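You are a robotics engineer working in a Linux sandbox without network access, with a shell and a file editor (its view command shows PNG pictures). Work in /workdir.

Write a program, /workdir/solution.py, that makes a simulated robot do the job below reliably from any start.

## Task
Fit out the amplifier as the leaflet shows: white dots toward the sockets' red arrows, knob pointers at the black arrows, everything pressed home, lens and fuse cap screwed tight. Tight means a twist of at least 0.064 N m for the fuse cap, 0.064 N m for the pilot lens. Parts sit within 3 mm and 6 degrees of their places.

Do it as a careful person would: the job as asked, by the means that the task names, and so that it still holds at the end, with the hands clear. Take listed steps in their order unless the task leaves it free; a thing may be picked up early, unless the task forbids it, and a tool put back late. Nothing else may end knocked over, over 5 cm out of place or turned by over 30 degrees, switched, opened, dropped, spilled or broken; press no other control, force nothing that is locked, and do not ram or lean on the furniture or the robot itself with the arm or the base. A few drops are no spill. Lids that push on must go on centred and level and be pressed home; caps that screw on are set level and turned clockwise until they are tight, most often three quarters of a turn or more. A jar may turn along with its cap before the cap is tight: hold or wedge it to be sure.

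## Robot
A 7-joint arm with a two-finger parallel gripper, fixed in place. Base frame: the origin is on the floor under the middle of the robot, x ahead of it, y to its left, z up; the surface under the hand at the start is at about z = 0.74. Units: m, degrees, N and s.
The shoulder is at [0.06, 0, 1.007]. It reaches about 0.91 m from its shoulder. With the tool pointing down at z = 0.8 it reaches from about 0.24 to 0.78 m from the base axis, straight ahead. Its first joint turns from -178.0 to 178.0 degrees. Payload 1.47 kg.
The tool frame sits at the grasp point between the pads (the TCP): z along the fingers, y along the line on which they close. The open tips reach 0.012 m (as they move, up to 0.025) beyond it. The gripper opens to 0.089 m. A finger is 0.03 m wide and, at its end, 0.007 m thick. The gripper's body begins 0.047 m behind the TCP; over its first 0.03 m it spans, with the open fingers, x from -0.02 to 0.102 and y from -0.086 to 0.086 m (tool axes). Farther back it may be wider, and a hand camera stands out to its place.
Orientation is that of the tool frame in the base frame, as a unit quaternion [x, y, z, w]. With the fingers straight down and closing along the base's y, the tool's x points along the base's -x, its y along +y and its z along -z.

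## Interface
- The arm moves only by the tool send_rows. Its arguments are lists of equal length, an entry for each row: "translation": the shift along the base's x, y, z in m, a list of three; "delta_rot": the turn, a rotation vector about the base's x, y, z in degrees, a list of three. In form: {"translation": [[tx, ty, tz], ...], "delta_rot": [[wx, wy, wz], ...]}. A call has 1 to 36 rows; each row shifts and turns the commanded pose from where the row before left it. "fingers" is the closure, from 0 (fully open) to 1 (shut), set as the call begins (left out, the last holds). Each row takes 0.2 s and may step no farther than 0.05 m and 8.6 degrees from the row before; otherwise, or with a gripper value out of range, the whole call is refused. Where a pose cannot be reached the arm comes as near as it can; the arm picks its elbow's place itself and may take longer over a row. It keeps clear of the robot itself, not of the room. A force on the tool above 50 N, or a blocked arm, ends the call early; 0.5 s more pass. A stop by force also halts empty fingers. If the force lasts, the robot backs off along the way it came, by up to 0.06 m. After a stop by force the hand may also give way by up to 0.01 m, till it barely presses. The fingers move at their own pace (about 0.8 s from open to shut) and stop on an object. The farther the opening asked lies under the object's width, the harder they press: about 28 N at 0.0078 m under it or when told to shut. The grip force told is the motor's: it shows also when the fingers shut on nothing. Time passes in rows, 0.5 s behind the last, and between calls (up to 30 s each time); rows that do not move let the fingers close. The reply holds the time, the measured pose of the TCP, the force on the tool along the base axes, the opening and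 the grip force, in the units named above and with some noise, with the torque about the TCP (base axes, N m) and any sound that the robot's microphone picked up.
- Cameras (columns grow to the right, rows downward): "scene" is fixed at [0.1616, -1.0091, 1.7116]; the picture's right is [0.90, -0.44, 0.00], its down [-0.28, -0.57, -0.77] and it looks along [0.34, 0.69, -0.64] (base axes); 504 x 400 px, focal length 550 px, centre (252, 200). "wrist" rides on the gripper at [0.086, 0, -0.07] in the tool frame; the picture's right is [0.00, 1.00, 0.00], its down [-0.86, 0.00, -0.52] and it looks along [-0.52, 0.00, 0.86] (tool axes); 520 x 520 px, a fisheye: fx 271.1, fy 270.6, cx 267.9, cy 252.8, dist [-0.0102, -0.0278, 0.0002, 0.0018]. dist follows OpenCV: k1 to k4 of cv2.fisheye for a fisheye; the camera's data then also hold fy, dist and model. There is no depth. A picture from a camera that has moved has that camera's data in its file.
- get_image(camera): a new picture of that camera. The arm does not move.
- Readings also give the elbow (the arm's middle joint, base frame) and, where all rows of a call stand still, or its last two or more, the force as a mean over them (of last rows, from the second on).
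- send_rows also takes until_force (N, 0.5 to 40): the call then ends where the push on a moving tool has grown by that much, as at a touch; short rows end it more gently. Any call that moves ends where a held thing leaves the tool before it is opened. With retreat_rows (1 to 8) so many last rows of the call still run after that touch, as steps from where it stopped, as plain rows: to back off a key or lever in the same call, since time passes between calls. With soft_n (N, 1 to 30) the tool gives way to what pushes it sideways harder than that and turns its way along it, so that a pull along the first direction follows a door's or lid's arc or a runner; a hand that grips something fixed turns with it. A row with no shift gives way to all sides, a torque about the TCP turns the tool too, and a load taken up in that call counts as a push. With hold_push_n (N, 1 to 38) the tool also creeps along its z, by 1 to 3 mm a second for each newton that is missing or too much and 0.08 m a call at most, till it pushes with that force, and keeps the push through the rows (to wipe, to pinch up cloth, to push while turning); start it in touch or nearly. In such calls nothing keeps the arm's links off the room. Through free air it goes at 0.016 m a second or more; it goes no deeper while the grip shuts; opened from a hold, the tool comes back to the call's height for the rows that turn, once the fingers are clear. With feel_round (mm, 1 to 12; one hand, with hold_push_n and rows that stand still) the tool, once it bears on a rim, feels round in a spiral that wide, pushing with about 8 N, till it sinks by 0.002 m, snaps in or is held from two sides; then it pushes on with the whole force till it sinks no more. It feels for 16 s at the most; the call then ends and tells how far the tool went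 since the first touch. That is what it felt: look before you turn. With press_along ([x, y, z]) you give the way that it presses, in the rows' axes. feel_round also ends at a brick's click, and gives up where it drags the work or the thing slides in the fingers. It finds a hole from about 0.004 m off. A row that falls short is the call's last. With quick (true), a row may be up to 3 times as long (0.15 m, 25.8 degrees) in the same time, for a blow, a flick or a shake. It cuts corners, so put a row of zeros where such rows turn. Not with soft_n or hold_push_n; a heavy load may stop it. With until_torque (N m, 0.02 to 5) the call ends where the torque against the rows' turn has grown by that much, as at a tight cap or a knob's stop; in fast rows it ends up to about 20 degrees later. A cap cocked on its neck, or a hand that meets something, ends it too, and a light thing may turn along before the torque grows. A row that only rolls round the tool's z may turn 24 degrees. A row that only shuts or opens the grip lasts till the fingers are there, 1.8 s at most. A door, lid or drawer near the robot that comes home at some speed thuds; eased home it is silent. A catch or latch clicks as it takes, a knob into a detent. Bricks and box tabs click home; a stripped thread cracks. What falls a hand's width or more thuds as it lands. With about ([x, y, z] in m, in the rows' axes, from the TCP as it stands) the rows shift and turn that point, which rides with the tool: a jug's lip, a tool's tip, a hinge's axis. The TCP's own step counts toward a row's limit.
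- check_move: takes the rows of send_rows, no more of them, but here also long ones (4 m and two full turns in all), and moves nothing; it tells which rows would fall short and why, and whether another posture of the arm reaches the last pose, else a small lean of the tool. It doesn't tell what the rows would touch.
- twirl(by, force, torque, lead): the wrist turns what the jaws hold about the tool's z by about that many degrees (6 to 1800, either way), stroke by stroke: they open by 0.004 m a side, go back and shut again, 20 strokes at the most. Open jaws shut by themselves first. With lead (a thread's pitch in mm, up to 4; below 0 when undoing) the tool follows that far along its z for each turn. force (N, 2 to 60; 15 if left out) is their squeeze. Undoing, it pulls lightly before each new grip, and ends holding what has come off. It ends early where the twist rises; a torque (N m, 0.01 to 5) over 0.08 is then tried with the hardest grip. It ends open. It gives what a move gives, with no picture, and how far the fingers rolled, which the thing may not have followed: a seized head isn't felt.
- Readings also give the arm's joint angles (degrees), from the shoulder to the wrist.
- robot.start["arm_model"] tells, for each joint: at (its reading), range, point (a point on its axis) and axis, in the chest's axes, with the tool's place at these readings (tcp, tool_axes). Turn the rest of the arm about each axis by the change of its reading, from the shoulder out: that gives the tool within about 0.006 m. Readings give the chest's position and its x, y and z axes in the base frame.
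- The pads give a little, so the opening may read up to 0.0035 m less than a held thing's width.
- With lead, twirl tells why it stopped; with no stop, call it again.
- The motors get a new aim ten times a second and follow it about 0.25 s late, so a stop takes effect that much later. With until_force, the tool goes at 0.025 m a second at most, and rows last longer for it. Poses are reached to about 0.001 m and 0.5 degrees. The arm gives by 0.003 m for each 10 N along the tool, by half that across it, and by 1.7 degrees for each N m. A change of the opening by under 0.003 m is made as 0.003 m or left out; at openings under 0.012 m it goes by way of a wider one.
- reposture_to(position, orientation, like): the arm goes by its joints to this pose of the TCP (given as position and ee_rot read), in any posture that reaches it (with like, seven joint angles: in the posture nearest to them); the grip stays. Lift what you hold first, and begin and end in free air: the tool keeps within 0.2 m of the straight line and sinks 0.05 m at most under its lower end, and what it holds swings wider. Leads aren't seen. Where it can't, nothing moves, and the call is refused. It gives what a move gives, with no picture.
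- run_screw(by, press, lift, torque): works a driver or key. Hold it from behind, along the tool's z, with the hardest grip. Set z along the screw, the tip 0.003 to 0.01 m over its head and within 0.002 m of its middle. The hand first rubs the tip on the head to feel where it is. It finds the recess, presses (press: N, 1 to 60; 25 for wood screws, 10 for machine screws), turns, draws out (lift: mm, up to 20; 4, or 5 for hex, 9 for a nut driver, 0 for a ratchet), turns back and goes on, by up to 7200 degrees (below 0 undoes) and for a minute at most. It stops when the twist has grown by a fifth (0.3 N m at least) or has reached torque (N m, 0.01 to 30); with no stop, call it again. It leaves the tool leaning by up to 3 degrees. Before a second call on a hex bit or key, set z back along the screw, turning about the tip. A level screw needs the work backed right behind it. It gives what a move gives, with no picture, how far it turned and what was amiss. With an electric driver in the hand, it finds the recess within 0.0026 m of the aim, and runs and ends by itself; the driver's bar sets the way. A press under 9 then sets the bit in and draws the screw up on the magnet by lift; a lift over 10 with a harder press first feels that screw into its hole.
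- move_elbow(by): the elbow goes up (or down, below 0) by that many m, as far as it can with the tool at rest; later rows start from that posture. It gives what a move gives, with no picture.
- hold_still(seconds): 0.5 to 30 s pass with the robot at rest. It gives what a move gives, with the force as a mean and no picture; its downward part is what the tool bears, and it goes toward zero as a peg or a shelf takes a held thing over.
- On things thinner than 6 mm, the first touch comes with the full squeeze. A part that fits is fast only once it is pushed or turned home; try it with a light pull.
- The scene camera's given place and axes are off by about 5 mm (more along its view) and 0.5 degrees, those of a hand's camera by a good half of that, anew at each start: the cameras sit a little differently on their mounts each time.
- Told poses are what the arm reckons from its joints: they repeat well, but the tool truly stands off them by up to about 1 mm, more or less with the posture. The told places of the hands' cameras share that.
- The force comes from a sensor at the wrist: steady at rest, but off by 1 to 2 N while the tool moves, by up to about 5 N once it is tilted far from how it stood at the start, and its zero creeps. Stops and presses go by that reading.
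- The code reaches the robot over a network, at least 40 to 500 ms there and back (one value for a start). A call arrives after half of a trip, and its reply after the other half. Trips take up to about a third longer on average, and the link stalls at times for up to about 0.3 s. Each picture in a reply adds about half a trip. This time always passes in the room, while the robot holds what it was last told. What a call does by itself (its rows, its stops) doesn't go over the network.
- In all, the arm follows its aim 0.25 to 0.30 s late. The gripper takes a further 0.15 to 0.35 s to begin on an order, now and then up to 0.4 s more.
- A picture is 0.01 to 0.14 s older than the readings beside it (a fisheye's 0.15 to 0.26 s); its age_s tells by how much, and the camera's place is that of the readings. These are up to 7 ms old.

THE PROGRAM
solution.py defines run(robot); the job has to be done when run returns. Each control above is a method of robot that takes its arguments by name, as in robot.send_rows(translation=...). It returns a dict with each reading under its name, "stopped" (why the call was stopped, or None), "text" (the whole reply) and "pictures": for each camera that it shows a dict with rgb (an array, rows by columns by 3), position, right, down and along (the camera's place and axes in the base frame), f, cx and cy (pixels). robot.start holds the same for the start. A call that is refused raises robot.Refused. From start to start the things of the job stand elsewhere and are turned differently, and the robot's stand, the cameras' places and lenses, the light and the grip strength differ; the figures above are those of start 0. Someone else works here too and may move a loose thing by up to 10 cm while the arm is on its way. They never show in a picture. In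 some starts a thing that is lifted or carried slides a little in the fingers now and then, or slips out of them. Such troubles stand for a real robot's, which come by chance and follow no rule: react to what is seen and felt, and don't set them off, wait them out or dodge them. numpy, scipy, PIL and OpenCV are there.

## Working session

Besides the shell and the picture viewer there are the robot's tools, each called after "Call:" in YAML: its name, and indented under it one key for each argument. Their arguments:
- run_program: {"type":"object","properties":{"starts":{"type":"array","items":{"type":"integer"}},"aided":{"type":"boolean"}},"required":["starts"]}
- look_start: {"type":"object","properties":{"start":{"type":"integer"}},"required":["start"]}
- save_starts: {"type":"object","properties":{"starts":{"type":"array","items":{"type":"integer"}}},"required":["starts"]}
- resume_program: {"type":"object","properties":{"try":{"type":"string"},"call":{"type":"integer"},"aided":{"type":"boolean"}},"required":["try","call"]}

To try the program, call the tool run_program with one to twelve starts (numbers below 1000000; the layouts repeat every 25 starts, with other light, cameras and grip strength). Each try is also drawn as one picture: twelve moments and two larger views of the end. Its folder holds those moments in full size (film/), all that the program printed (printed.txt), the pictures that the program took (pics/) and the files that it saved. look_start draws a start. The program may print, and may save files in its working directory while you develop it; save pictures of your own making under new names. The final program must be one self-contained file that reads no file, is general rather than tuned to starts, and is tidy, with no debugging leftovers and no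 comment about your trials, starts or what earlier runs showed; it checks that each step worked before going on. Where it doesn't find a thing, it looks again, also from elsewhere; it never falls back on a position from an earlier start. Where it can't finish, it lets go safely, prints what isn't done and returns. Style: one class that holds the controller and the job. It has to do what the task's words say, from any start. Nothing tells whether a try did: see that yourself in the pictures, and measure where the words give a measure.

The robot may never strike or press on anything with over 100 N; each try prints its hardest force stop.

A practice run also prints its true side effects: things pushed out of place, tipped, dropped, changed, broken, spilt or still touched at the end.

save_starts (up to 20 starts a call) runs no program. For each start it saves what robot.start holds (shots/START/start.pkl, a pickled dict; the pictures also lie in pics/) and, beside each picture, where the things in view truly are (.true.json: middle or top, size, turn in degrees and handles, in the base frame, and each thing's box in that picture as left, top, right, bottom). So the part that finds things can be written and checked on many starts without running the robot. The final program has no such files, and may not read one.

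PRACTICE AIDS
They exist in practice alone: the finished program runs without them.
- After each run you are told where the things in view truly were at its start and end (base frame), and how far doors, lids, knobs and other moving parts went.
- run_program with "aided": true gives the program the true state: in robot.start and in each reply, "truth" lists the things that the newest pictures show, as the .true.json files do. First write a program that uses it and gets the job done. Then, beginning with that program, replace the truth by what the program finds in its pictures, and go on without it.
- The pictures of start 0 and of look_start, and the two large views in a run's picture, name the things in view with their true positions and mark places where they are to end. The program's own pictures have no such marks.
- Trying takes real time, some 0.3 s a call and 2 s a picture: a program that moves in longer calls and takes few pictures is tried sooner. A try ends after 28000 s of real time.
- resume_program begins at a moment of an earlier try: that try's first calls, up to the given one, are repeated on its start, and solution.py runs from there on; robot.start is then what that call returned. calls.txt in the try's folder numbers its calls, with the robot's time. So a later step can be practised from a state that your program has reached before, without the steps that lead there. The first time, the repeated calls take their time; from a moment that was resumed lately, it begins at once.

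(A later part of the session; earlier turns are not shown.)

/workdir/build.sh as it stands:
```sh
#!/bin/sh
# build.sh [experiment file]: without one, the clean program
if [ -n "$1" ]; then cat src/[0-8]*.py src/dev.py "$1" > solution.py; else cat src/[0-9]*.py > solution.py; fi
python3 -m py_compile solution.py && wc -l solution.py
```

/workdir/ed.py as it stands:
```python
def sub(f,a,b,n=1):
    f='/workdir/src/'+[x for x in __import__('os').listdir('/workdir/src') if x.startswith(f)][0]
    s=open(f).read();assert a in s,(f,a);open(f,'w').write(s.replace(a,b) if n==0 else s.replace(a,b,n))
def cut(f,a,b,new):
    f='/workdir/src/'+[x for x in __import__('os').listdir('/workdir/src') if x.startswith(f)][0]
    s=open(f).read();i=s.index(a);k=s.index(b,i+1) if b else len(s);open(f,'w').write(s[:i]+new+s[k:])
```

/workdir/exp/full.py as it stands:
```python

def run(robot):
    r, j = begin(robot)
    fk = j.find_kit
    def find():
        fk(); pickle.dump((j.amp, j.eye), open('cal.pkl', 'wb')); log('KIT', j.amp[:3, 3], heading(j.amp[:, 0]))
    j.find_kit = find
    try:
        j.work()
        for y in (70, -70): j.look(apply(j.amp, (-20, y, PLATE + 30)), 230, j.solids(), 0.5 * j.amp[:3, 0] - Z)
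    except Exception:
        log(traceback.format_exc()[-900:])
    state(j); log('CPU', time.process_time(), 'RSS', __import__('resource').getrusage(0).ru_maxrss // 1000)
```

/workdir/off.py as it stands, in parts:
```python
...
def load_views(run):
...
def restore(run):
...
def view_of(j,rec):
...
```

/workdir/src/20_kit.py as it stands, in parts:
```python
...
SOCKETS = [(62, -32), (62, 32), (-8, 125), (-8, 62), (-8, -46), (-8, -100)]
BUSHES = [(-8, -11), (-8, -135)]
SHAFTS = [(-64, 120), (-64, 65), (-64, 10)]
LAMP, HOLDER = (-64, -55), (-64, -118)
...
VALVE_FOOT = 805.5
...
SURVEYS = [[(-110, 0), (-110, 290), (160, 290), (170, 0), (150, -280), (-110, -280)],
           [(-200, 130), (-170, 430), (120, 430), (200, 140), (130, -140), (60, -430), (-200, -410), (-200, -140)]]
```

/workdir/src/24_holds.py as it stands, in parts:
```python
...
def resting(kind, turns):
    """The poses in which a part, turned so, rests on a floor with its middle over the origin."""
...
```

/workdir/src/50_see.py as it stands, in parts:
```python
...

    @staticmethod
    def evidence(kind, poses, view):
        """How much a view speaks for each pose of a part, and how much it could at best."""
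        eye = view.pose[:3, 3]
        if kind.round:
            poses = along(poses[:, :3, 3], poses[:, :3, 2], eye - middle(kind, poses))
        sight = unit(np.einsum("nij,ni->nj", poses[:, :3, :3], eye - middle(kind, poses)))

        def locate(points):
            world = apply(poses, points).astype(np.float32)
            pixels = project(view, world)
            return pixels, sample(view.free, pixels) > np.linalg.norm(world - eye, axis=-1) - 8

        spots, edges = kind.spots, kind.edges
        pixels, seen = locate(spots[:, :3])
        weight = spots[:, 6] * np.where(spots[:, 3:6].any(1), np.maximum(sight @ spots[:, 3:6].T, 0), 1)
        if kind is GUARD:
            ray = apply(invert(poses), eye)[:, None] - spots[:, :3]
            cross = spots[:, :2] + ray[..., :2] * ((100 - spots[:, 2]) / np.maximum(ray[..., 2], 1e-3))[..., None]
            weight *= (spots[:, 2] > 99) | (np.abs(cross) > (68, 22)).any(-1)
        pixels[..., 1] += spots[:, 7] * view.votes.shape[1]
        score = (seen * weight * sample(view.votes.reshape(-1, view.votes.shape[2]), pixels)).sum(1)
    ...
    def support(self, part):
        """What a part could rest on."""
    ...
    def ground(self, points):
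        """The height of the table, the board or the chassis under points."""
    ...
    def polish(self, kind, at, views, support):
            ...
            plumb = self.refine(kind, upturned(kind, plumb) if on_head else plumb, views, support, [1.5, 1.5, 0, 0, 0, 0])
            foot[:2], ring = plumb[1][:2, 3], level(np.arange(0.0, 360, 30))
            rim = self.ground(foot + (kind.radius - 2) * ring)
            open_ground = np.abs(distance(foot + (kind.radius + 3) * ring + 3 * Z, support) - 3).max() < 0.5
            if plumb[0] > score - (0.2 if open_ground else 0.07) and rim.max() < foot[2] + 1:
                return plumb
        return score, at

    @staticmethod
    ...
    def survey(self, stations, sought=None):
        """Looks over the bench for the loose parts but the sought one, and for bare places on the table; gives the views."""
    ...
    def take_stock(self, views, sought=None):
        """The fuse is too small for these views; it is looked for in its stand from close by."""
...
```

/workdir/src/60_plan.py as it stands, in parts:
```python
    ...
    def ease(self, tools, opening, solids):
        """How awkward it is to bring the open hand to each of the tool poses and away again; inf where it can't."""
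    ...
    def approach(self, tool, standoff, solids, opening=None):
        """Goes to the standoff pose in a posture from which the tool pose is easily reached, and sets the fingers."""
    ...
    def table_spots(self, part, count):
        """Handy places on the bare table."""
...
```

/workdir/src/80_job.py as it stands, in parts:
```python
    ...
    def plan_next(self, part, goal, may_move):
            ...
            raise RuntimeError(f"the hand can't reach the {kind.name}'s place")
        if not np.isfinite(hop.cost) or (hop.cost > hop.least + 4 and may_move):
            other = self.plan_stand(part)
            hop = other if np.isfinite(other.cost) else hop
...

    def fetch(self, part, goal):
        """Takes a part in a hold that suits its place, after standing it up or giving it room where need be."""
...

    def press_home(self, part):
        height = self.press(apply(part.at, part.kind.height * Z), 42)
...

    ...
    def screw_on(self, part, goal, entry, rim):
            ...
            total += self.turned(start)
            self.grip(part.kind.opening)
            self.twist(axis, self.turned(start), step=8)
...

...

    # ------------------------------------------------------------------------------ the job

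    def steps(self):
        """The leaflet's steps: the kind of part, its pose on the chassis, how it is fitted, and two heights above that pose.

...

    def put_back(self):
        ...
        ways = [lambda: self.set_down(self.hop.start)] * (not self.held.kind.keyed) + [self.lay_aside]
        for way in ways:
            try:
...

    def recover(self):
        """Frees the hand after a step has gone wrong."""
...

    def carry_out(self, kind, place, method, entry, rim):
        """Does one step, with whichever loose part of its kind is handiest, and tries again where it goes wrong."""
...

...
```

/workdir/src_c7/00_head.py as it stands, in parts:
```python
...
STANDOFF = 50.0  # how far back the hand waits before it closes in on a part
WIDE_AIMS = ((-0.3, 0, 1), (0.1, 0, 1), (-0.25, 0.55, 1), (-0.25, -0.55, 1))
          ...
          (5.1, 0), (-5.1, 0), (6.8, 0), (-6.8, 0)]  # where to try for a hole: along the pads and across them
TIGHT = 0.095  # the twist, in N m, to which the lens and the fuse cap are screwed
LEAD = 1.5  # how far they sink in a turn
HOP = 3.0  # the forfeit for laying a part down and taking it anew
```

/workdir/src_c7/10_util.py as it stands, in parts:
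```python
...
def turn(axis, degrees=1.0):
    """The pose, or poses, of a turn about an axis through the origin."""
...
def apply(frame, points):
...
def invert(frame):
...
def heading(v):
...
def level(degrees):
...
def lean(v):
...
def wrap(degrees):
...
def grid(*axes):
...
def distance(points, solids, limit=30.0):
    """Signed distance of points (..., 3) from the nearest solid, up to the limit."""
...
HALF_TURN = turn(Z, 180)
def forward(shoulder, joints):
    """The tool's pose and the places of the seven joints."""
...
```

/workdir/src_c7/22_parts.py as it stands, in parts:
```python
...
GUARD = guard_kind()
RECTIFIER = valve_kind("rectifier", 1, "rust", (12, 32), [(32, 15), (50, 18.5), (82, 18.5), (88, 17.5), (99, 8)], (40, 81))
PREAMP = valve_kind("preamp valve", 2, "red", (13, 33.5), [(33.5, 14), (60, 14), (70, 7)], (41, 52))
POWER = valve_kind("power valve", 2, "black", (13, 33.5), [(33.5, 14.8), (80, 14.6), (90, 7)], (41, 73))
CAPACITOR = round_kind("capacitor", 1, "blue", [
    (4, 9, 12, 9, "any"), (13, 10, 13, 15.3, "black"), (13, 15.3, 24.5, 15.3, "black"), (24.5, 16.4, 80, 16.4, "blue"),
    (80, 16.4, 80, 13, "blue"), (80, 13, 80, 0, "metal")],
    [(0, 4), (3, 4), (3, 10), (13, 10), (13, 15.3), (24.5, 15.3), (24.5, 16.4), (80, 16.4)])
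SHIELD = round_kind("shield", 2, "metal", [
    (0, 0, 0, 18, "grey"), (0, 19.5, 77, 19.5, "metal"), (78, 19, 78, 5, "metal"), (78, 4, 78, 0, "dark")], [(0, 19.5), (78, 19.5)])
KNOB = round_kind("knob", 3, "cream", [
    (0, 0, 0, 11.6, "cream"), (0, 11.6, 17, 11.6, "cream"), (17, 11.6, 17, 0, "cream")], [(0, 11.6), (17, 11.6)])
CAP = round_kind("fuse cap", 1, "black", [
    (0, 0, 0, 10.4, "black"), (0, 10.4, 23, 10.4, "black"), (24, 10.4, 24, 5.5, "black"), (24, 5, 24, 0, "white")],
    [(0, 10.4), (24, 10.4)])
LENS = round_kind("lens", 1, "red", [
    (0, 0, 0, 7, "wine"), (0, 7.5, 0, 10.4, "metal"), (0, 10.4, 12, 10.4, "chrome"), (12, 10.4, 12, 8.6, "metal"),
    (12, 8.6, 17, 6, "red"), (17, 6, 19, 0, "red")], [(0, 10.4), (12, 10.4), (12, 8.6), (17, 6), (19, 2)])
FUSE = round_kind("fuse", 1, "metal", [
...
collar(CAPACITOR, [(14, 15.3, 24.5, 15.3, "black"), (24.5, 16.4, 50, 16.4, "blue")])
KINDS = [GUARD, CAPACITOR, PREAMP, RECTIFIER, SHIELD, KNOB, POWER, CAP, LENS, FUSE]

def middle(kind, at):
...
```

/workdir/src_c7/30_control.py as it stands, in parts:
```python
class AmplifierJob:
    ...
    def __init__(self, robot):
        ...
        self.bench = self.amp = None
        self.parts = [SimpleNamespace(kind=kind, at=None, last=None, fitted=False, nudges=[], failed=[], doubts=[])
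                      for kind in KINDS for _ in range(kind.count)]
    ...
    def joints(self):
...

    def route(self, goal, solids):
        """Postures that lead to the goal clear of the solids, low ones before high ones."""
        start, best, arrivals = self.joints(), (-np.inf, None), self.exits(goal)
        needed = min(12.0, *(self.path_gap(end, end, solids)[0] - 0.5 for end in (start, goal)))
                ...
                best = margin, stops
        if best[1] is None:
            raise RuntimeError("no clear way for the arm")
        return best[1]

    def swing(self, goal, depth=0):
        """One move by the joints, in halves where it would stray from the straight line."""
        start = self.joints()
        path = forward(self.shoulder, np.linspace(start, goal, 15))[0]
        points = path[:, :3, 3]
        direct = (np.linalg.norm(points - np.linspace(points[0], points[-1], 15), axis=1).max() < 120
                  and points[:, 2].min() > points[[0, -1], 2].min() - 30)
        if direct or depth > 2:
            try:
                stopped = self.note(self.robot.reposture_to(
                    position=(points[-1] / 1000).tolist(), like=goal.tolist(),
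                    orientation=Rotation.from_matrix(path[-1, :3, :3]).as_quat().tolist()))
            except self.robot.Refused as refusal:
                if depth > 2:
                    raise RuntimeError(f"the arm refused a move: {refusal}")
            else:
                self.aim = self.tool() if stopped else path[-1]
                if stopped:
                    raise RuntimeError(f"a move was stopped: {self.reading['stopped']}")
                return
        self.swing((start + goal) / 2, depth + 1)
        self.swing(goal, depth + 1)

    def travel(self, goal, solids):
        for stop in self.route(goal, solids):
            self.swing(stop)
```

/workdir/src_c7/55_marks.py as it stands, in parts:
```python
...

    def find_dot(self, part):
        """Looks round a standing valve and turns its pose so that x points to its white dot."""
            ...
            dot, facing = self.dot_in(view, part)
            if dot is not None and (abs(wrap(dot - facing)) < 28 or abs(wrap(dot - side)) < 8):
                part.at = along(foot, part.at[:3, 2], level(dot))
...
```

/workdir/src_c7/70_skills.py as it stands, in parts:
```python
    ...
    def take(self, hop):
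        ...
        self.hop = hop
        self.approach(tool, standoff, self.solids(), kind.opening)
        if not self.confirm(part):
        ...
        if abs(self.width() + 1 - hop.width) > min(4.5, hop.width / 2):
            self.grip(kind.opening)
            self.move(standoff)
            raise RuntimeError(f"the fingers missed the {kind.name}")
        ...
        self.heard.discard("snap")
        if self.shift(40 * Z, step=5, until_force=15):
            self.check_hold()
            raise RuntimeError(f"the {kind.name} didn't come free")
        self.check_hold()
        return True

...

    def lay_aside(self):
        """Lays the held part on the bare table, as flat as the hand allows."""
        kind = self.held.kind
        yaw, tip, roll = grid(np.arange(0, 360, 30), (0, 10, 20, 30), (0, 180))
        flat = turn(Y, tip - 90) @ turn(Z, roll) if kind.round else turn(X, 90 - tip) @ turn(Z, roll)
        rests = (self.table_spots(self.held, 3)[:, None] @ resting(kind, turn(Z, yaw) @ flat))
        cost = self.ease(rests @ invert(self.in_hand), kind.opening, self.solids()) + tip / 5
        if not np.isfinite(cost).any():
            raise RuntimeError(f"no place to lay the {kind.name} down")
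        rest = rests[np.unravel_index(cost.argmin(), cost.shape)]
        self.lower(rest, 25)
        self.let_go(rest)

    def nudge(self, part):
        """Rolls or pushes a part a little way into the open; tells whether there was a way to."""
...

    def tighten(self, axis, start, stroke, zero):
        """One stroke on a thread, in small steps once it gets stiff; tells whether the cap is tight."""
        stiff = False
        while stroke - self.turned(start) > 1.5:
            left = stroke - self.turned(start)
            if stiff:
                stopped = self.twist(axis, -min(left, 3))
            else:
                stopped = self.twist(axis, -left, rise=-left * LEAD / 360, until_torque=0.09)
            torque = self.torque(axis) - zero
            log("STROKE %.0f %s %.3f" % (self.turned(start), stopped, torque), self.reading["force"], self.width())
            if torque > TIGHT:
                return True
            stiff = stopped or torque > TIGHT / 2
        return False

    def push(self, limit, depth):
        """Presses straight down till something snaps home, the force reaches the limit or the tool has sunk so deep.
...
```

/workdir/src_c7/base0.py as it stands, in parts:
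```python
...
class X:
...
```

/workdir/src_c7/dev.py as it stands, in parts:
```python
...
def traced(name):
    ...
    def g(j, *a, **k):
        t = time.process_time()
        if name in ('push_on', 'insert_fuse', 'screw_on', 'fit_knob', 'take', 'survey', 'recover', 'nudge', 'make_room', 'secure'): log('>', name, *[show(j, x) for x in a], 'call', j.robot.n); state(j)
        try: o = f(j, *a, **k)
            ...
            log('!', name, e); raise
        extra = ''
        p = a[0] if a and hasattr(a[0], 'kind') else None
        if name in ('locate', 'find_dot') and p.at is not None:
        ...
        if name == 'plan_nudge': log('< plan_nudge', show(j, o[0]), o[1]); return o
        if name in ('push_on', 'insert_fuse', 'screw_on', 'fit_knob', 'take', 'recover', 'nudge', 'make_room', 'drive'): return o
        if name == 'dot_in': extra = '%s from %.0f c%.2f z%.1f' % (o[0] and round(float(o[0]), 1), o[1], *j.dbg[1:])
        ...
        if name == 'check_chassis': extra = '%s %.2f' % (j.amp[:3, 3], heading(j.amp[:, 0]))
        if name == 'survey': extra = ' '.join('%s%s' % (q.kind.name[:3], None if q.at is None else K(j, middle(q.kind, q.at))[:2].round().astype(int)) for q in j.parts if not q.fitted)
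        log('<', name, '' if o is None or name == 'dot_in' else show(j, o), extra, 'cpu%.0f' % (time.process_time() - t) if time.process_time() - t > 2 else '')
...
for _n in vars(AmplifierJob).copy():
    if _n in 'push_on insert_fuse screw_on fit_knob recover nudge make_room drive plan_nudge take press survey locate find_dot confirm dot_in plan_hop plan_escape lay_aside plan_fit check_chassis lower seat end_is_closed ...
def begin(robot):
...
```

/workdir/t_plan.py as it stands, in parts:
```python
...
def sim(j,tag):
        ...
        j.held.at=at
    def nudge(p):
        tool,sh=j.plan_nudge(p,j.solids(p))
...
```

```bash
cd /workdir && cat > tmp/e1.py <<'EOF'
from ed import *
# --- openings
sub('70', "self.approach(tool, standoff, self.solids(), kind.opening)", "self.approach(tool, standoff, self.solids(), hop.opening)")
sub('70', "            self.grip(kind.opening)\n", "            self.grip(hop.opening)\n")
sub('70', "self.grip(part.kind.opening)", "self.grip(self.hop.opening)")
# --- J
sub('70', '''        if self.shift(40 * Z, step=5, until_force=15):
            self.check_hold()
            raise''', '''        if self.shift(40 * Z, step=5, until_force=15):
            self.check_hold()
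            self.move(tool, step=2)
            self.let_go(hop.start)
            raise''')
# --- H
cut('70', "    def lay_aside(self):", "    def nudge", '''    def lay_aside(self):
        """Puts the held part on the bare table: upright if it stands by itself, else as flat as the hand allows."""
        kind = self.held.kind
        yaw, tip, roll = grid(np.arange(0, 360, 30), (0, 10, 20, 30) + (90,) * (kind in STANDERS), (0, 180))
        turns = turn(Y, tip - 90) @ turn(Z, roll) if kind.round else turn(X, 90 - tip) @ turn(Z, roll)
        rests = self.table_spots(self.held, 3)[:, None] @ resting(kind, turn(Z, yaw) @ turns)
        cost = self.ease(rests @ invert(self.in_hand), self.hop.opening, self.solids()) + (tip < 90) * (HOP + tip / 5)
        if not np.isfinite(cost).any():
            raise RuntimeError(f"no place to lay the {kind.name} down")
        rest = rests[np.unravel_index(cost.argmin(), cost.shape)]
        self.lower(rest, 25)
        self.let_go(rest)

''')
sub('22', "KINDS = [GUARD,", "STANDERS = [SHIELD, KNOB, CAP, LENS]  # the parts that stand on their own feet\nKINDS = [GUARD,")
sub('50', '''            foot[:2], ring = plumb[1][:2, 3], level(np.arange(0.0, 360, 30))
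            rim = self.ground(foot + (kind.radius - 2) * ring)
            open_ground = np.abs(distance(foot + (kind.radius + 3) * ring + 3 * Z, support) - 3).max() < 0.5
            if plumb[0] > score - (0.2 if open_ground else 0.07) and rim.max() < foot[2] + 1:
                return plumb
        return score, at
''', '''            foot[:2] = plumb[1][:2, 3]
            rim = self.ground(foot + (kind.radius - 2) * level(np.arange(0.0, 360, 30)))
            if plumb[0] > score - (0.2 if self.on_open_ground(kind, foot, support) else 0.07) and rim.max() < foot[2] + 1:
                return plumb
        return score, at

    @staticmethod
    def on_open_ground(kind, foot, support):
        """Tells whether a part that stands there has nothing but level ground round its foot."""
        ring = foot + (kind.radius + 3) * level(np.arange(0.0, 360, 30))
        return np.abs(distance(ring + 3 * Z, support) - 3).max() < 0.5
''')
sub('80', '''        if not np.isfinite(hop.cost) or (hop.cost > hop.least + 4 and may_move):
''', '''        may_lean = kind in STANDERS and not self.on_open_ground(kind, part.at[:3, 3], self.support(part))
        if not np.isfinite(hop.cost) or (may_move and (may_lean or hop.cost > hop.least + 4)):
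''')
# --- F
cut('30', "    def route(self, goal, solids):", "        start, best, arrivals", '''    def route(self, goal, solids):
        """Postures that lead to the goal clear of the solids, low ones before high ones; None if there are none."""
''')
sub('30', '''        if best[1] is None:
            raise RuntimeError("no clear way for the arm")
''', '')
cut('30', "    def swing(self, goal, depth=0):", None, '''    def swing(self, goal, depth=0):
        """One move by the joints, in halves where it would stray from the straight line; tells whether the arm took it."""
        start = self.joints()
        path = forward(self.shoulder, np.linspace(start, goal, 15))[0]
        points = path[:, :3, 3]
        direct = (np.linalg.norm(points - np.linspace(points[0], points[-1], 15), axis=1).max() < 120
                  and points[:, 2].min() > points[[0, -1], 2].min() - 30)
        if direct or depth > 2:
            try:
                stopped = self.note(self.robot.reposture_to(
                    position=(points[-1] / 1000).tolist(), like=goal.tolist(),
                    orientation=Rotation.from_matrix(path[-1, :3, :3]).as_quat().tolist()))
            except self.robot.Refused:
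                if depth > 2:
                    return False
            else:
                self.aim = self.tool() if stopped else path[-1]
                if stopped:
                    raise RuntimeError(f"a move was stopped: {self.reading['stopped']}")
                return True
        return self.swing((start + goal) / 2, depth + 1) and self.swing(goal, depth + 1)

    def travel(self, goal, solids):
        """Goes to a posture; where it finds no way, it lifts the hand and tries again."""
        for _ in range(3):
            stops = self.route(goal, solids)
            if stops and all(self.swing(stop) for stop in stops):
                return
            self.shift(45 * Z, step=5, until_force=10)
        raise RuntimeError("no clear way for the arm")
''')
# --- G
sub('00', "TIGHT = 0.095  # the twist, in N m, to which the lens and the fuse cap are screwed",
    "TIGHT, FIRM = 0.085, 0.12  # twists in N m: the least that counts as tight, and that at which a stroke ends")
cut('70', "    def tighten(self", "    def push(self", '''    def tighten(self, axis, start, stroke, zero):
        """One stroke on a thread, in small steps once it gets stiff; gives the torque if it ends in a firm twist."""
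        small_steps = 0
        while stroke - self.turned(start) > 1:
            left = stroke - self.turned(start)
            if small_steps:
                stopped = self.twist(axis, -min(left, 2))
            else:
                stopped = self.twist(axis, -left, rise=-left * LEAD / 360, until_torque=0.09)
            torque = self.torque(axis)
            log("STROKE %.0f %s %.3f" % (self.turned(start), stopped, torque - zero), self.reading["force"], self.width())
            if torque - zero > FIRM:
                return torque
            small_steps = 4 if stopped or torque - zero > FIRM / 2 else max(small_steps - 1, 0)
        return None

''')
# --- D
cut('55', "    def find_dot(self, part):", "            if dot is not None and", '''    def look_for_dot(self, part, side):
        """Looks at a standing valve from a heading, and gives what dot_in does."""
        target = apply(part.at, part.kind.dot * Z) + 15 * level(side)
        return self.dot_in(self.look(target, 150, self.solids(), -level(side) - 1.1 * Z, aims=WIDE_AIMS), part)

    def find_dot(self, part):
        """Looks round a standing valve and turns its pose so that x points to its white dot."""
        foot, headings, seen = part.at[:3, 3], np.arange(0, 360, 10), []
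        side = heading(self.shoulder - foot)
        for _ in range(7):
            dot, facing = self.look_for_dot(part, side)
''')
cut('80', "    def press_home(self, part):", "    # ------------------------------------------------------------------------------ the job", '''    def mark_error(self, part):
        """How far the dot or the pointer of a part in its place is off its arrow."""
        wanted = heading(part.at[:3, 0])
        if part.kind.keyed:
            dot, facing = self.look_for_dot(part, wanted)
            unclear = dot is None or abs(wrap(dot - facing)) > 40
            return 0 if unclear else wrap(dot - wanted)  # the socket's key lets a valve in only about the right way round
        pointer = self.pointer_in(self.look(apply(part.at, KNOB.height * Z), 130, self.solids()), part.at)
        if pointer is None:
            raise RuntimeError("the knob's pointer isn't seen")
        return wrap(pointer - wanted)

    def align(self, part, tool):
        """Turns a valve or a knob that sits loosely in its place till its mark is right; it was let go at that tool pose."""
        for _ in range(3):
            error = self.mark_error(part)
            log("POINTER", error, truth_of(self, part.kind, part.at[:3, 3]))
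            if abs(error) < 2.8:
                return
            self.approach(tool, tool @ pose(-STANDOFF * Z), self.solids(), self.hop.opening)
            self.move(pose(Z) @ tool, step=5, until_force=5)
            self.grip(self.hop.width - 9)
            self.twist(part.at[:3, 3], -np.clip(error, -15, 15), step=2, until_torque=0.1)
            self.grip(self.hop.opening)
            self.move(self.aim @ pose(-STANDOFF * Z), step=10)
        if abs(self.mark_error(part)) > 5.5:
            raise RuntimeError(f"the {part.kind.name} doesn't point to its arrow")

    def put_in(self, part, goal, entry, rim):
        """Sets a part that isn't screwed into its place, the right way round."""
        self.seat(self.fetch(part, goal).end, entry, rim, 0 if part.kind is FUSE else 11)
        tool = self.aim
        self.let_go(goal)
        if part.kind.keyed or part.kind is KNOB:
            self.align(part, tool)

    def screw_on(self, part, goal, entry, rim):
        """Sets the lens or the fuse cap on its neck and turns it, stroke by stroke, till it is tight."""
        hop = self.fetch(part, goal)
        start = self.catch_thread(hop, entry, rim)
        axis, total = goal[:3, 3], 0.0
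        part.at, self.held, self.load = goal, None, np.zeros((0, 4))
        self.grip(hop.opening)
        while total < 1500:
            total += self.turned(start) + 1
            self.twist(axis, self.turned(start), step=8)
            zero = self.torque(axis)
            self.grip(hop.width - 9)
            gripped = abs(self.width() - hop.width) < 4.5
            torque = self.tighten(axis, start, hop.stroke, zero) if gripped else None
            self.grip(hop.opening)
            if not gripped:
                break
            if torque is not None: log("TIGHT", total + self.turned(start), torque - self.torque(axis))
            if torque is not None and torque - self.torque(axis) > TIGHT:
                self.move(self.aim @ pose(-STANDOFF * Z), step=10)
                return
        raise RuntimeError(f"the {part.kind.name} didn't get tight")

    def is_home(self, part):
        """Presses a push fit home, and feels whether the top of the part is as low as it should be."""
        height = self.press(apply(part.at, part.kind.height * Z), 0 if part.kind in (FUSE, LENS, CAP) else 42)
        return -4 < height < (3 if "snap" in self.heard or part.kind is FUSE else 1.6)

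''')
cut('80', "    def steps(self):", "        for way in ways:", '''    @staticmethod
    def steps():
        """The leaflet's steps: the kind of part, its pose on the chassis, and two heights above that pose.

        From the first of them on the part may touch; below the second it has found its way in.
        """
        valves = zip((RECTIFIER, CAPACITOR, PREAMP, PREAMP, POWER, POWER), SOCKETS)
        steps = ([(kind, pose((*place, VALVE_FOOT)) @ HALF_TURN, 13, 7) for kind, place in valves]
                 + [(SHIELD, pose((*place, 805)), 72, 8) for place in SOCKETS[2:4]]
                 + [(GUARD, pose((*np.mean(BUSHES, 0), 803)) @ turn(Z, 90), 50, 9), (FUSE, pose((*HOLDER, 806)), 19, 12),
                    (LENS, pose((*LAMP, 807)), 12, 5.2), (CAP, pose((*HOLDER, 818)), 22, 5.6)]
                 + [(KNOB, pose((*place, 806)), 15, 8) for place in SHAFTS])
        return [SimpleNamespace(kind=kind, place=place, entry=entry, rim=rim, part=None, done=False)
                for kind, place, entry, rim in steps]

    def put_back(self):
        """Gets rid of the held part, on the bare table or where it came from."""
        ways = [self.lay_aside, lambda: self.set_down(self.hop.start)]
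        if self.held.kind in (GUARD, FUSE):
            ways.reverse()
''')
cut('80', "    def carry_out(self", None, '''    def carry_out(self, step):
        """Does one step, with whichever loose part of its kind is handiest, and tries again where it goes wrong."""
        parts = [part for part in self.parts if part.kind is step.kind and (not part.fitted or part is step.part)]
        parts.sort(key=lambda part: -1 if part is step.part else 200 if part.at is None else lean(part.at[:3, 2]))
        fit = self.screw_on if step.kind in (LENS, CAP) else self.put_in
        for attempt in range(6):
            part = parts[0]
            try:
                self.check_chassis()
                if not part.fitted:
                    fit(part, self.amp @ step.place, step.entry, step.rim)
                    step.part, part.fitted, self.hop = part, True, None
                if self.is_home(part):
                    step.done = True
                    return
                step.part, part.fitted = None, False
                raise RuntimeError(f"the {part.kind.name} isn't home")
            except (RuntimeError, self.robot.Refused) as trouble:
                print(f"{trouble}; trying again")
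                self.recover()
                if attempt % 2 and (part.at is None or np.linalg.norm((part.at - self.amp @ step.place)[:3, 3]) > 30):
                    parts.append(parts.pop(0))
        raise RuntimeError(f"the {step.kind.name} couldn't be fitted")

    def reopen(self, steps):
        """After something was heard to pop loose, every push fit that can still be pressed counts as not done."""
        self.heard.clear()
        for step in steps:
            if step.done and step.kind not in (FUSE, LENS, CAP):
                top = apply(step.part.at, step.kind.height * Z)
                step.done = distance(top[None], self.part_solids(step.part))[0] < 0

    def first_look(self):
        """Finds all the parts, and makes sure from close by of those that the survey leaves in doubt."""
        self.survey(SURVEYS[0])
        for part in self.parts:
            if part.kind is not FUSE and (part.at is None or part.quality < part.kind.least + 0.05):
                try:
                    self.locate(part)
                except RuntimeError as trouble:
                    print(f"{trouble}; it will be sought again in its turn")

    def work(self):
        """Does the leaflet's steps in their order, and prints those that are left undone."""
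        steps = self.steps()
        try:
            self.find_kit()
            self.first_look()
            for _ in range(4 * len(steps)):
                if not all(step.done for step in steps):
                    self.carry_out(next(step for step in steps if not step.done))
                if "pop" in self.heard:
                    self.reopen(steps)
        except (RuntimeError, self.robot.Refused) as trouble:
            print(f"stopped: {trouble}")
        if self.held is not None:
            self.shift(-250 * Z, step=8, until_force=4)
            self.grip(self.hop.opening)
        self.shift(80 * Z, until_force=15)
        undone = [step.kind.name for step in steps if not step.done]
        print("not done: " + ", ".join(undone) if undone else "the amplifier is fitted out")
''')
sub('30', "last=None, fitted=False,", "last=None, quality=0.0, fitted=False,")
sub('dev', "'push_on', 'insert_fuse', 'screw_on', 'fit_knob', 'take', 'survey', 'recover', 'nudge', 'make_room', 'secure'", "'put_in', 'screw_on', 'take', 'survey', 'recover', 'nudge', 'make_room', 'reopen', 'align'")
sub('dev', "'push_on', 'insert_fuse', 'screw_on', 'fit_knob', 'take', 'recover', 'nudge', 'make_room', 'drive'", "'put_in', 'screw_on', 'take', 'recover', 'nudge', 'make_room', 'reopen', 'align'")
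sub('dev', "'push_on insert_fuse screw_on fit_knob recover", "'put_in screw_on reopen align travel recover")
sub('dev', "        extra = ''\n", "        if name == 'travel': return o\n        extra = ''\n")
sub('dev', "if name == 'survey': extra = ' '.join('%s%s' % (q.kind.name[:3], None if q.at is None else K(j, middle(q.kind, q.at))[:2].round().astype(int))", "if name == 'survey': extra = ' '.join('%s%s%.2f' % (q.kind.name[:3], None if q.at is None else K(j, middle(q.kind, q.at))[:2].round().astype(int), q.quality)")
EOF
PYTHONPATH=. python tmp/e1.py && sh build.sh exp/full.py && python lint.py | grep -v "unused local"; cat s.sh t_sur.py t_plan.py t_yaw.py; sed -n '/def put_back/,/def recover/p' src/80_job.py
```

```text
2097 solution.py
unused globals ['check', 'load_state', 'one', 'os', 'run']
unused methods ['__init__', 'work'] attrs ['colour', 'dbg']
long lines [368, 589, 1282, 1385, 1475, 1486, 1986, 1989, 2005, 2013, 2015, 2017, 2021, 2030, 2042, 2053, 2061, 2070, 2072, 2073]
# s.sh run: troubles only
for r in "$@"; do echo "== $r: $(cat runs/$r/printed.txt | tr '\n' '|' | cut -c1-700)"; grep -E "^(!|TIGHT|CPU|> nudge|> make_room|Trace|[A-Za-z]*Error)|heard: (pop|crash|thud|crack)|REFUSED|out of reach|left the tool|blocked" runs/$r/log.txt | cut -c1-150 | uniq | head -40; done
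from t_det import *
def truths(j,V):
    T={}
    for v in V:
        for t in v.truth or []:
            if t['name'] in NAMES: T[(t['name'],tuple(np.round(np.array(t['centre'])/.003)))]=t
    return list(T.values())
def compare(j,T,tol=4):
    o=[]
    for p in j.parts:
        if p.at is None: o.append(p.kind.name+' NONE');continue
        c=[t for t in T if NAMES[t['name']] is p.kind]
        if not c: continue
        t=min(c,key=lambda t:np.linalg.norm(told(j,t)-middle(p.kind,p.at)));e=np.linalg.norm(told(j,t)-middle(p.kind,p.at));tl=lean(p.at[:3,2])
        if e>tol or abs(tl-t['tilt'])>8 or p.quality<.35: o.append('%s e%.0f t%.0f/%d q%.2f'%(p.kind.name[:5],e,tl,t['tilt'],p.quality))
    return o
def plan_image(j,V):
    P=plan_view(j.bench@pose((20,0,755)),290,540,1.);tot=0;W=1e-9
    for v in V:
        px=project(v,P);a=v.pose[:3,3]-P;d=np.linalg.norm(a,axis=-1);w=(sample(v.depth,px)>d-70)*(a[...,2]/d)**30+1e-12
        tot=tot+w[...,None]*sample(v.rgb,px);W=W+w
    im=label(tot/W[...,None],'')
    for p in j.parts:
        if p.at is None: continue
        for q in apply(invert(j.bench)@p.at,p.kind.skin): cv2.circle(im,(int(q[1]+540),int(q[0]+270)),0,(0,255,0),-1)
        q=apply(invert(j.bench)@p.at,0*Z);cv2.putText(im,p.kind.name[:3],(int(q[1]+540),int(q[0]+270)),0,.4,(255,0,255))
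    return im
if __name__=='__main__':
  ims=[]
  for r in RUNS:
    s=r.split('start')[1]
    if sys.argv[1]!='a' and s not in sys.argv[1].split(','): continue
    j=restore(r);V=[view_of(j,x) for x in load_views(r)[5:11]];t0=time.time()
    j.take_stock(V);pickle.dump(j.bare,open(f'tmp/bare{s}.pkl','wb'));print(len(j.bare),apply(invert(j.bench),j.table_spots(j.parts[1],3)[:,:3,3])[:,:2].round().tolist(),end=' ')
    print(s,'%.0fs'%(time.time()-t0),compare(j,truths(j,V)),flush=True);ims.append(plan_image(j,V))
    pickle.dump([p.at for p in j.parts],open(f'tmp/sur{s}.pkl','wb'))
  save(tile(ims[:4],2))
from t_st import *
def sim(j,tag):
    t0=time.time();o=[];txt=[]
    def take(hop):
        p=hop.part;h=hop.hold;esc=not any((h==x).all() for x in p.kind.usual.holds)
        txt.append('%s%s%.1f/%d>%d%s'%('' if p is cur else '['+p.kind.name[:3]+']','ESC'*esc,hop.cost,lean(-(hop.start@h)[:3,2]),lean(-(hop.end@h)[:3,2]),'s%d'%hop.stroke if hasattr(hop,'stroke') else ''));j.held=p;return True
    def set_down(at):
        k=j.held.kind
        if k in (KNOB,CAP,LENS):
            c=middle(k,at)*[1,1,0];c=c+j.ground(c)*Z
            at=pose(c) if lean(at[:3,2])<30 else pose(c)@resting(k,turn(Z,heading(at[:3,2]))@turn(Y,90))
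        j.held.at=at
    def nudge(p):
        tool,sh=j.plan_nudge(p,j.solids(p))
        if tool is None: return False
        p.nudges.append((middle(p.kind,p.at),unit(sh)))
        roll=abs(unit(sh)@p.at[:3,2])<.3;txt.append(('' if p is cur else '['+p.kind.name[:3]+']')+('ROLL' if roll else 'PUSH'));p.at=pose(sh/2 if roll else sh-6*unit(sh))@p.at;return True
    j.take,j.set_down,j.nudge=take,set_down,nudge
    j.examine=lambda p:[0];j.find_dot=lambda p:None;j.pointer_in=lambda v,a:np.random.rand()*360
    done=[p.kind for p in j.parts if p.fitted]
    for k,pl,*_ in j.steps()[:LAST]:
        if k in done: done.remove(k);continue
        cur=[p for p in j.parts if p.kind is k and not p.fitted][0];txt.clear()
        if cur.at is None: txt.append('missing')
        else:
            try: j.fetch(cur,j.amp@pl)
            except RuntimeError as e: txt.append('!!'+str(e)+str(apply(invert(j.amp),middle(k,cur.at)).round()))
        cur.at=j.amp@pl;cur.fitted=True;o.append(k.name[:3]+' '+' '.join(txt))
    print(tag,'%.0fs'%(time.time()-t0),' | '.join(o),flush=True)
def job_of(s):
    if ':' in s:
        r,n=s.split(':');j=at_call('runs/'+r,int(n))
    else:
        j=restore(f'runs/012_start{s}');j.bare=pickle.load(open(f'tmp/bare{s}.pkl','rb'))
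        for p,at in zip(j.parts,pickle.load(open(f'tmp/sur{s}.pkl','rb'))): p.at=at
    for p in j.parts: p.nudges,p.failed,p.doubts=[],[],[]
    return j
if __name__=='__main__':
    LAST=int(sys.argv[2]) if len(sys.argv)>2 else 99
    for s in sys.argv[1].split(','): sim(job_of(s),s)
import re,sys,glob
for r in sorted(glob.glob('runs/%s_start*'%sys.argv[1])):
    L=open(r+'/log.txt').read().split('\n');o=[];dot=None;kind=None
    for i,l in enumerate(L):
        m=re.match(r'> push_on (\w+)',l)
        if m: kind=m[1]
        m=re.match(r'< find_dot .*head (-?[\d.]+) .*TRUE d\[(.*?)\] tilt (\d+) yaw (-?[\d.]+)',l)
        if m: dot=(float(m[1])-float(m[4])+180)%360-180;d=[float(x) for x in m[2].split()];tilt=m[3]
        m=re.match(r'MOVED (.*?) \[(.*?)\] tilt 0 yaw (-?[\d.]+)',l)
        if m and dot is not None and kind[:4] in m[1] and float(m[2].split()[2])>830:
            o.append('%s dot%+.1f d(%.1f,%.1f) t%s end%s'%(kind[:3],(dot+45)%90-45,d[0],d[1],tilt,m[3][:-2]));dot=None
    print(r[9:],' | '.join(o))
    def put_back(self):
        """Gets rid of the held part, on the bare table or where it came from."""
        ways = [self.lay_aside, lambda: self.set_down(self.hop.start)]
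        if self.held.kind in (GUARD, FUSE):
            ways.reverse()
        for way in ways:
            try:
                self.check_hold()
                self.shift(70 * Z, step=5, until_force=25)
                self.check_hold()
                return way()
            except RuntimeError:
                if self.held is None:
                    return
        self.shift(-170 * Z, step=5, until_force=4)
        self.let_go(self.tool() @ self.in_hand)

    def recover(self):
```

```bash
cd /workdir && cat > tmp/e1.py <<'EOF'
from ed import *
sub('70', '''in small steps once it gets stiff; gives the torque if it ends in a firm twist."""
        small_steps = 0
        while stroke - self.turned(start) > 1:''', '''in small steps once it gets stiff, up to a firm twist; gives the last torque."""
        small_steps, torque = 0, zero
        while stroke - self.turned(start) > 1 and torque - zero < FIRM:''')
sub('70', '''            if torque - zero > FIRM:
                return torque
''', '')
sub('70', '''max(small_steps - 1, 0)
        return None''', '''max(small_steps - 1, 0)
        return torque''')
cut('80', "        axis, total = goal[:3, 3], 0.0", "        raise RuntimeError(f\"the {part.kind.name} didn't get tight\")", '''        axis, part.at, self.held, self.load = goal[:3, 3], goal, None, np.zeros((0, 4))
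        self.grip(hop.opening)
        for _ in range(int(1500 / hop.stroke)):
            self.twist(axis, self.turned(start), step=8)
            zero = self.torque(axis)
            self.grip(hop.width - 9)
            gripped = abs(self.width() - hop.width) < 4.5
            torque = self.tighten(axis, start, hop.stroke, zero) if gripped else zero
            self.grip(hop.opening)
            if not gripped:
                break
            if torque - zero > TIGHT: log("TIGHT", _, hop.stroke, "%.3f %.3f" % (torque - zero, torque - self.torque(axis)))
            if torque - zero > TIGHT and torque - self.torque(axis) > TIGHT:  # the sensor's zero shifts as the hand turns
                self.move(self.aim @ pose(-STANDOFF * Z), step=10)
                return
''')
sub('80', '''        return -4 < height < (3 if "snap" in self.heard or part.kind is FUSE else 1.6)
''', '''        highest = 3 if "snap" in self.heard or part.kind is FUSE else 1.8
        self.heard.discard("snap")
        return -4 < height < highest
''')
EOF
PYTHONPATH=. python tmp/e1.py && sh build.sh exp/full.py && sed -i 's/for k,pl,\*_ in j.steps()\[:LAST\]:/for k,pl in [(s.kind,s.place) for s in j.steps()[:LAST]]:/' t_plan.py && sed -i 's/> push_on/> (?:push_on|put_in)/' t_yaw.py && (timeout 500 python t_plan.py 025_start24:751,025_start23:673 > tmp/p1.txt 2>&1 &  timeout 500 python - <<'EOF' > tmp/p2.txt 2>&1
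from t_sur import *
for r in RUNS:
    j=restore(r);V=[view_of(j,x) for x in load_views(r)[5:11]]
    j.take_stock(V);print(r[-2:],' '.join('%s%.2f%s'%(p.kind.name[:3],p.quality,'*'*int(p.at is None or p.quality<p.kind.least+.05)) for p in j.parts[:-1]),compare(j,truths(j,V)),flush=True)
EOF
wait); cat tmp/p1.txt tmp/p2.txt
```

```text
2095 solution.py
025_start24:751 75s gua ESC1.7/12>17 9.7/45>45 3.8/75>15 | fus 1.5/0>0 | len 4.7/0>0 13.1/15>15s50 | fus 7.7/15>15s70 | kno 1.3/0>0 | kno 2.0/0>0 | kno 2.0/0>0 1.8/0>0
025_start23:673 71s gua ESC2.0/17>17 9.7/30>60 3.8/75>15 | fus 1.3/0>0 | len 4.5/11>2 13.2/15>15s45 | fus 7.6/15>15s70 | kno 4.3/0>0 | kno 3.2/0>0 | kno 3.2/15>15 4.1/0>0
t0 gua0.76 cap0.74 pre0.84 pre0.81 rec0.64 shi0.73 shi0.72 kno0.82 kno0.78 kno0.75 pow0.67 pow0.73 fus0.54 len0.71 ['lens e4 t0/27 q0.71', 'fuse NONE']
t1 gua0.62 cap0.72 pre0.81 pre0.79 rec0.74 shi0.77 shi0.72 kno0.80 kno0.77 kno0.53 pow0.65 pow0.67 fus0.62 len0.66 ['shiel e4 t97/80 q0.77', 'shiel e6 t97/80 q0.72', 'fuse NONE']
t2 gua0.61 cap0.78 pre0.79 pre0.75 rec0.72 shi0.83 shi0.81 kno0.80 kno0.71 kno0.63 pow0.74 pow0.71 fus0.54 len0.58 ['knob e2 t91/32 q0.71', 'lens e6 t158/139 q0.58', 'fuse NONE']
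t3 gua0.64 cap0.74 pre0.86 pre0.80 rec0.69 shi0.81 shi0.89 kno0.82 kno0.80 kno0.75 pow0.72 pow0.57 fus0.71 len0.72 ['shiel e8 t90/90 q0.89', 'fuse NONE']
t4 gua0.61 cap0.71 pre0.81 pre0.79 rec0.68 shi0.83 shi0.77 kno0.81 kno0.79 kno0.36 pow0.76 pow0.72 fus0.72 len0.63 ['pream e4 t80/93 q0.79', 'fuse NONE']
t7 gua0.69 cap0.76 pre0.75 pre0.78 rec0.78 shi0.81 shi0.77 kno0.78 kno0.67 kno0.55 pow0.76 pow0.67 fus0.80 len0.65 ['fuse NONE']
t9 gua0.72 cap0.78 pre0.85 pre0.84 rec0.78 shi0.87 shi0.77 kno0.87 kno0.82 kno0.79 pow0.78 pow0.76 fus0.82 len0.60 ['lens e1 t154/166 q0.60', 'fuse NONE']
10 gua0.63 cap0.77 pre0.69 pre0.67 rec0.74 shi0.79 shi0.78 kno0.76 kno0.67 kno0.56 pow0.71 pow0.75 fus0.53 len0.72 ['lens e3 t7/27 q0.72', 'fuse NONE']
13 gua0.88 cap0.77 pre0.84 pre0.79 rec0.73 shi0.94 shi0.84 kno0.81 kno0.68 kno0.55 pow0.79 pow0.70 fus0.69 len0.69 ['shiel e9 t90/90 q0.84', 'fuse NONE']
14 gua0.75 cap0.79 pre0.80 pre0.66 rec0.68 shi0.85 shi0.65 kno0.83 kno0.81 kno0.80 pow0.65 pow0.60 fus0.67 len0.73 ['shiel e5 t87/100 q0.65', 'knob e5 t104/0 q0.80', 'fuse NONE']
15 gua0.67 cap0.82 pre0.80 pre0.81 rec0.76 shi0.89 shi0.84 kno0.84 kno0.77 kno0.44 pow0.75 pow0.75 fus0.69 len0.68 ['fuse NONE']
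18 gua0.89 cap0.74 pre0.83 pre0.81 rec0.71 shi0.82 shi0.60 kno0.82 kno0.77 kno0.57 pow0.80 pow0.68 fus0.63 len0.71 ['shiel e6 t90/90 q0.82', 'knob e6 t114/0 q0.77', 'fuse NONE']
```

Call:
run_program:
  starts: [20,24]
  aided: true

```text
start 20: the program ran to its end; ended at 2181 s after 1275 calls; force stops 0; side effects: none; picture: runs/026_start20/film.png
truly, at the start (base frame, m): plug-in capacitor middle [0.644, 0.11, 0.765], turned -89.0 degrees; rectifier valve middle [0.71, -0.256, 0.766], turned 77.0 degrees; preamp valve middle [0.834, 0.168, 0.755], turned 162.0 degrees; preamp valve middle [0.643, 0.197, 0.763], turned -98.0 degrees; power valve middle [0.705, -0.185, 0.763], turned 144.0 degrees; power valve middle [0.555, -0.295, 0.794], turned -80.0 degrees; valve shield middle [0.752, 0.287, 0.766], turned 77.0 degrees; valve shield middle [0.671, 0.3, 0.759], turned 84.0 degrees; valve guard middle [0.663, -0.353, 0.77], turned -69.0 degrees; fuse cap middle [0.463, -0.334, 0.76], turned -131.0 degrees; pilot lens middle [0.455, -0.426, 0.753], turned 74.0 degrees; pointer knob middle [0.526, 0.116, 0.756], turned -13.0 degrees; pointer knob middle [0.443, 0.176, 0.749], turned 63.0 degrees; pointer knob middle [0.469, 0.226, 0.756], turned 105.0 degrees; amplifier chassis middle [0.565, -0.07, 0.809], turned -90.0 degrees; brown kit board middle [0.605, -0.07, 0.757], turned -90.0 degrees
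truly, at the end (base frame, m): plug-in capacitor middle [0.627, -0.038, 0.845], turned -91.0 degrees; rectifier valve middle [0.627, -0.102, 0.855], turned -88.0 degrees; power valve middle [0.557, -0.17, 0.85], turned -91.0 degrees; power valve middle [0.557, -0.116, 0.85], turned -93.0 degrees; valve shield middle [0.557, -0.008, 0.843], turned -71.0 degrees; valve shield middle [0.557, 0.055, 0.843], turned -7.0 degrees; valve guard middle [0.557, -0.143, 0.855], turned -90.0 degrees; fuse cap middle [0.501, -0.188, 0.83], turned -150.0 degrees; pilot lens middle [0.501, -0.125, 0.817], turned -46.0 degrees; pointer knob middle [0.501, -0.06, 0.816], turned -89.0 degrees; pointer knob middle [0.501, 0.05, 0.816], turned -91.0 degrees; pointer knob middle [0.501, -0.005, 0.816], turned -91.0 degrees; amplifier chassis middle [0.565, -0.07, 0.809], turned -90.0 degrees; brown kit board middle [0.605, -0.07, 0.757], turned -90.0 degrees; amplifier leaflet middle [0.877, -0.329, 0.873], turned -90.0 degrees
the amplifier is fitted out

start 24: the program ran to its end; ended at 1128 s after 593 calls; force stops 0; side effects: none; picture: runs/026_start24/film.png
truly, at the start (base frame, m): plug-in capacitor middle [0.72, 0.329, 0.765], turned -61.0 degrees; rectifier valve middle [0.654, -0.061, 0.766], turned 5.0 degrees; preamp valve middle [0.612, 0.436, 0.763], turned -155.0 degrees; preamp valve middle [0.439, 0.485, 0.759], turned -134.0 degrees; power valve middle [0.701, 0.141, 0.763], turned -41.0 degrees; power valve middle [0.348, -0.06, 0.755], turned 157.0 degrees; valve shield middle [0.595, 0.508, 0.768], turned 115.0 degrees; valve shield middle [0.696, 0.511, 0.767], turned 148.0 degrees; valve guard middle [0.723, -0.01, 0.77], turned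 86.0 degrees; fuse cap middle [0.513, -0.091, 0.76], turned 8.0 degrees; pilot lens middle [0.495, -0.166, 0.757], turned -159.0 degrees; pointer knob middle [0.55, 0.39, 0.756], turned -65.0 degrees; pointer knob middle [0.459, 0.385, 0.756], turned -14.0 degrees; pointer knob middle [0.501, 0.463, 0.756], turned -123.0 degrees; amplifier chassis middle [0.565, 0.18, 0.809], turned -90.0 degrees; brown kit board middle [0.605, 0.18, 0.757], turned -90.0 degrees
truly, at the end (base frame, m): cartridge fuse middle [0.49, -0.03, 0.764], turned -90.0 degrees; plug-in capacitor middle [0.72, 0.329, 0.765], turned -61.0 degrees; rectifier valve middle [0.699, -0.045, 0.799], turned 76.0 degrees; preamp valve middle [0.612, 0.436, 0.763], turned -154.0 degrees; preamp valve middle [0.439, 0.485, 0.759], turned -134.0 degrees; power valve middle [0.701, 0.141, 0.763], turned -41.0 degrees; power valve middle [0.348, -0.06, 0.755], turned 157.0 degrees; valve shield middle [0.595, 0.508, 0.768], turned 115.0 degrees; valve shield middle [0.696, 0.511, 0.767], turned 148.0 degrees; valve guard middle [0.724, -0.01, 0.77], turned 87.0 degrees; fuse cap middle [0.513, -0.091, 0.76], turned 8.0 degrees; pilot lens middle [0.495, -0.166, 0.757], turned -159.0 degrees; pointer knob middle [0.55, 0.39, 0.756], turned -65.0 degrees; pointer knob middle [0.459, 0.385, 0.756], turned -14.0 degrees; pointer knob middle [0.501, 0.463, 0.756], turned -123.0 degrees; amplifier chassis middle [0.565, 0.18, 0.809], turned -90.0 degrees
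no way to take the rectifier; trying again
no way to take the rectifier; trying again
no way to take the rectifier; trying again
the rectifier wasn't found; trying again
the rectifier's dot wasn't seen; trying again
the rectifier's dot wasn't seen; trying again
stopped: the rectifier couldn't be fitted
not done: rectifier, capacitor, preamp valve, preamp valve, power valve, power valve, shield, shield, guard, fuse, lens, fuse cap, knob, knob, knob
```

```bash
cd /workdir && grep -E "^[<>!MT]" runs/026_start24/log.txt | cut -c1-230 | head -60
```

```text
< press -0.27 set() 
> survey . call 23
< survey . gua[ 180 -216]0.46 cap[155 149]0.77 pre[ 48 257]0.76 pre[-126  304]0.70 rec[  88 -242]0.77 shi[ 30 329]0.83 shi[131 331]0.78 kno[-64 283]0.74 kno[-15 210]0.72 kno[-106  205]0.70 pow[134 -39]0.74 pow[-217 -240]0.73 fus[ 
< locate . K[ 158.1 -190.   770.6] tilt 91 head 86.2 q0.80 TRUE d[ 0.3  1.  -1.2] tilt 90 yaw 86.0 ft [0.748, 0.792] cpu7
< check_chassis  [565.2 179.3   0.6] -0.13 
> put_in rectifier [ 62.  -32.  805.5] 13 7 call 57
< locate . K[  89.  -242.2  766. ] tilt 86 head -107.6 q0.78 TRUE d[ 0.4  2.  -0.7] tilt 86 yaw 5.0 ft [0.74, 0.791] cpu3
< plan_hop recti hop(3.5/0.0 final) lean 40>45 end K[ -10. -225.  799.] pitch 45  
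> take recti hop(3.5/0.0 rest) call 64
< confirm False here 0.44 near 0.68 
< locate . K[  89.5 -241.8  765.8] tilt 86 head -107.7 q0.78 TRUE d[-0.1  1.7 -0.4] tilt 86 yaw 5.0 ft [0.74, 0.791] cpu3
< plan_hop recti hop(4.3/0.0 final) lean 40>45 end K[ 135. -225.  799.] pitch 45  
> take recti hop(4.3/0.0 rest) call 77
< confirm True here 0.48 near 0.71 
< lower  above 1.5 
< seat  above 1.5 
MOVED rectifier valve [ 134.3 -224.   798.4] tilt 0 yaw 76.0 call 97
> survey . rectifier call 100
< survey . gua[ 159 -189]0.79 cap[155 150]0.76 pre[ 48 257]0.79 pre[-127  304]0.69 recNone0.78 shi[130 331]0.85 shi[ 29 329]0.82 kno[-15 210]0.77 kno[-106  205]0.71 kno[-64 284]0.69 pow[134 -38]0.71 pow[-216 -241]0.68 fus[ -52 -27
< locate . K[ 228.9 -944.2  762.5] tilt 97 head 121.9 q0.49 TRUE d[-93.  720.4  35.8] tilt 0 yaw 76.0 ft [0.749, 0.849] cpu48
< plan_hop recti hop(inf/0.0 final) lean 97>0 end K[  60. -225.  799.] pitch 0  
< plan_escape recti hop(inf/0.0 rest) lean 127>56 end K[-195.  165.  758.] pitch 30  cpu5
> make_room rectifier call 190
> nudge rectifier call 190
< plan_nudge None None
! make_room no way to take the rectifier
! put_in no way to take the rectifier
> recover call 190
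< check_chassis  [565.3 179.4   0.6] -0.12 
> put_in rectifier [ 62.  -32.  805.5] 13 7 call 196
< locate . K[ 211.3 -963.2  762.1] tilt 97 head 124.2 q0.48 TRUE d[-75.6 739.2  36.3] tilt 0 yaw 76.0 ft [0.749, 0.849] 
< plan_hop recti hop(inf/0.0 final) lean 96>0 end K[  60. -225.  799.] pitch 0  
< plan_escape recti hop(inf/0.0 rest) lean 126>56 end K[-195.  165.  758.] pitch 30  cpu5
> make_room rectifier call 203
> nudge rectifier call 203
< plan_nudge None None
! make_room no way to take the rectifier
! put_in no way to take the rectifier
> recover call 203
< check_chassis  [565.1 179.4   0.6] -0.11 
> put_in rectifier [ 62.  -32.  805.5] 13 7 call 209
< locate . K[ 198.7 -977.7  762.6] tilt 97 head 121.7 q0.49 TRUE d[-62.9 753.7  35.8] tilt 0 yaw 76.0 ft [0.749, 0.849] 
< plan_hop recti hop(inf/0.0 final) lean 97>0 end K[  60. -225.  799.] pitch 0  
< plan_escape recti hop(inf/0.0 rest) lean 127>56 end K[-195.  165.  758.] pitch 30  cpu5
> make_room rectifier call 217
> nudge rectifier call 217
< plan_nudge None None
! make_room no way to take the rectifier
! put_in no way to take the rectifier
> recover call 217
< check_chassis  [565.2 179.    0.6] -0.13 
> put_in rectifier [ 62.  -32.  805.5] 13 7 call 223
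> survey . rectifier call 231
< survey . gua[ 159 -189]0.80 cap[155 150]0.75 pre[ 48 258]0.79 pre[-127  304]0.68 recNone0.53 shi[130 331]0.85 shi[ 30 329]0.83 kno[-15 211]0.83 kno[-64 284]0.71 kno[-106  205]0.70 pow[135 -39]0.71 pow[-217 -240]0.69 fus[ -52 -27
> survey . rectifier call 341
< survey . gua[ 159 -189]0.80 cap[155 150]0.77 pre[ 46 256]0.80 pre[-126  305]0.74 recNone0.53 shi[131 332]0.86 shi[ 30 329]0.77 kno[-65 283]0.79 kno[-106  205]0.76 kno[-15 210]0.75 pow[135 -38]0.74 pow[-218 -244]0.65 fus[ -52 -27
! locate the rectifier wasn't found
! put_in the rectifier wasn't found
> recover call 373
< check_chassis  [565.3 179.5   0.6] -0.13 
```

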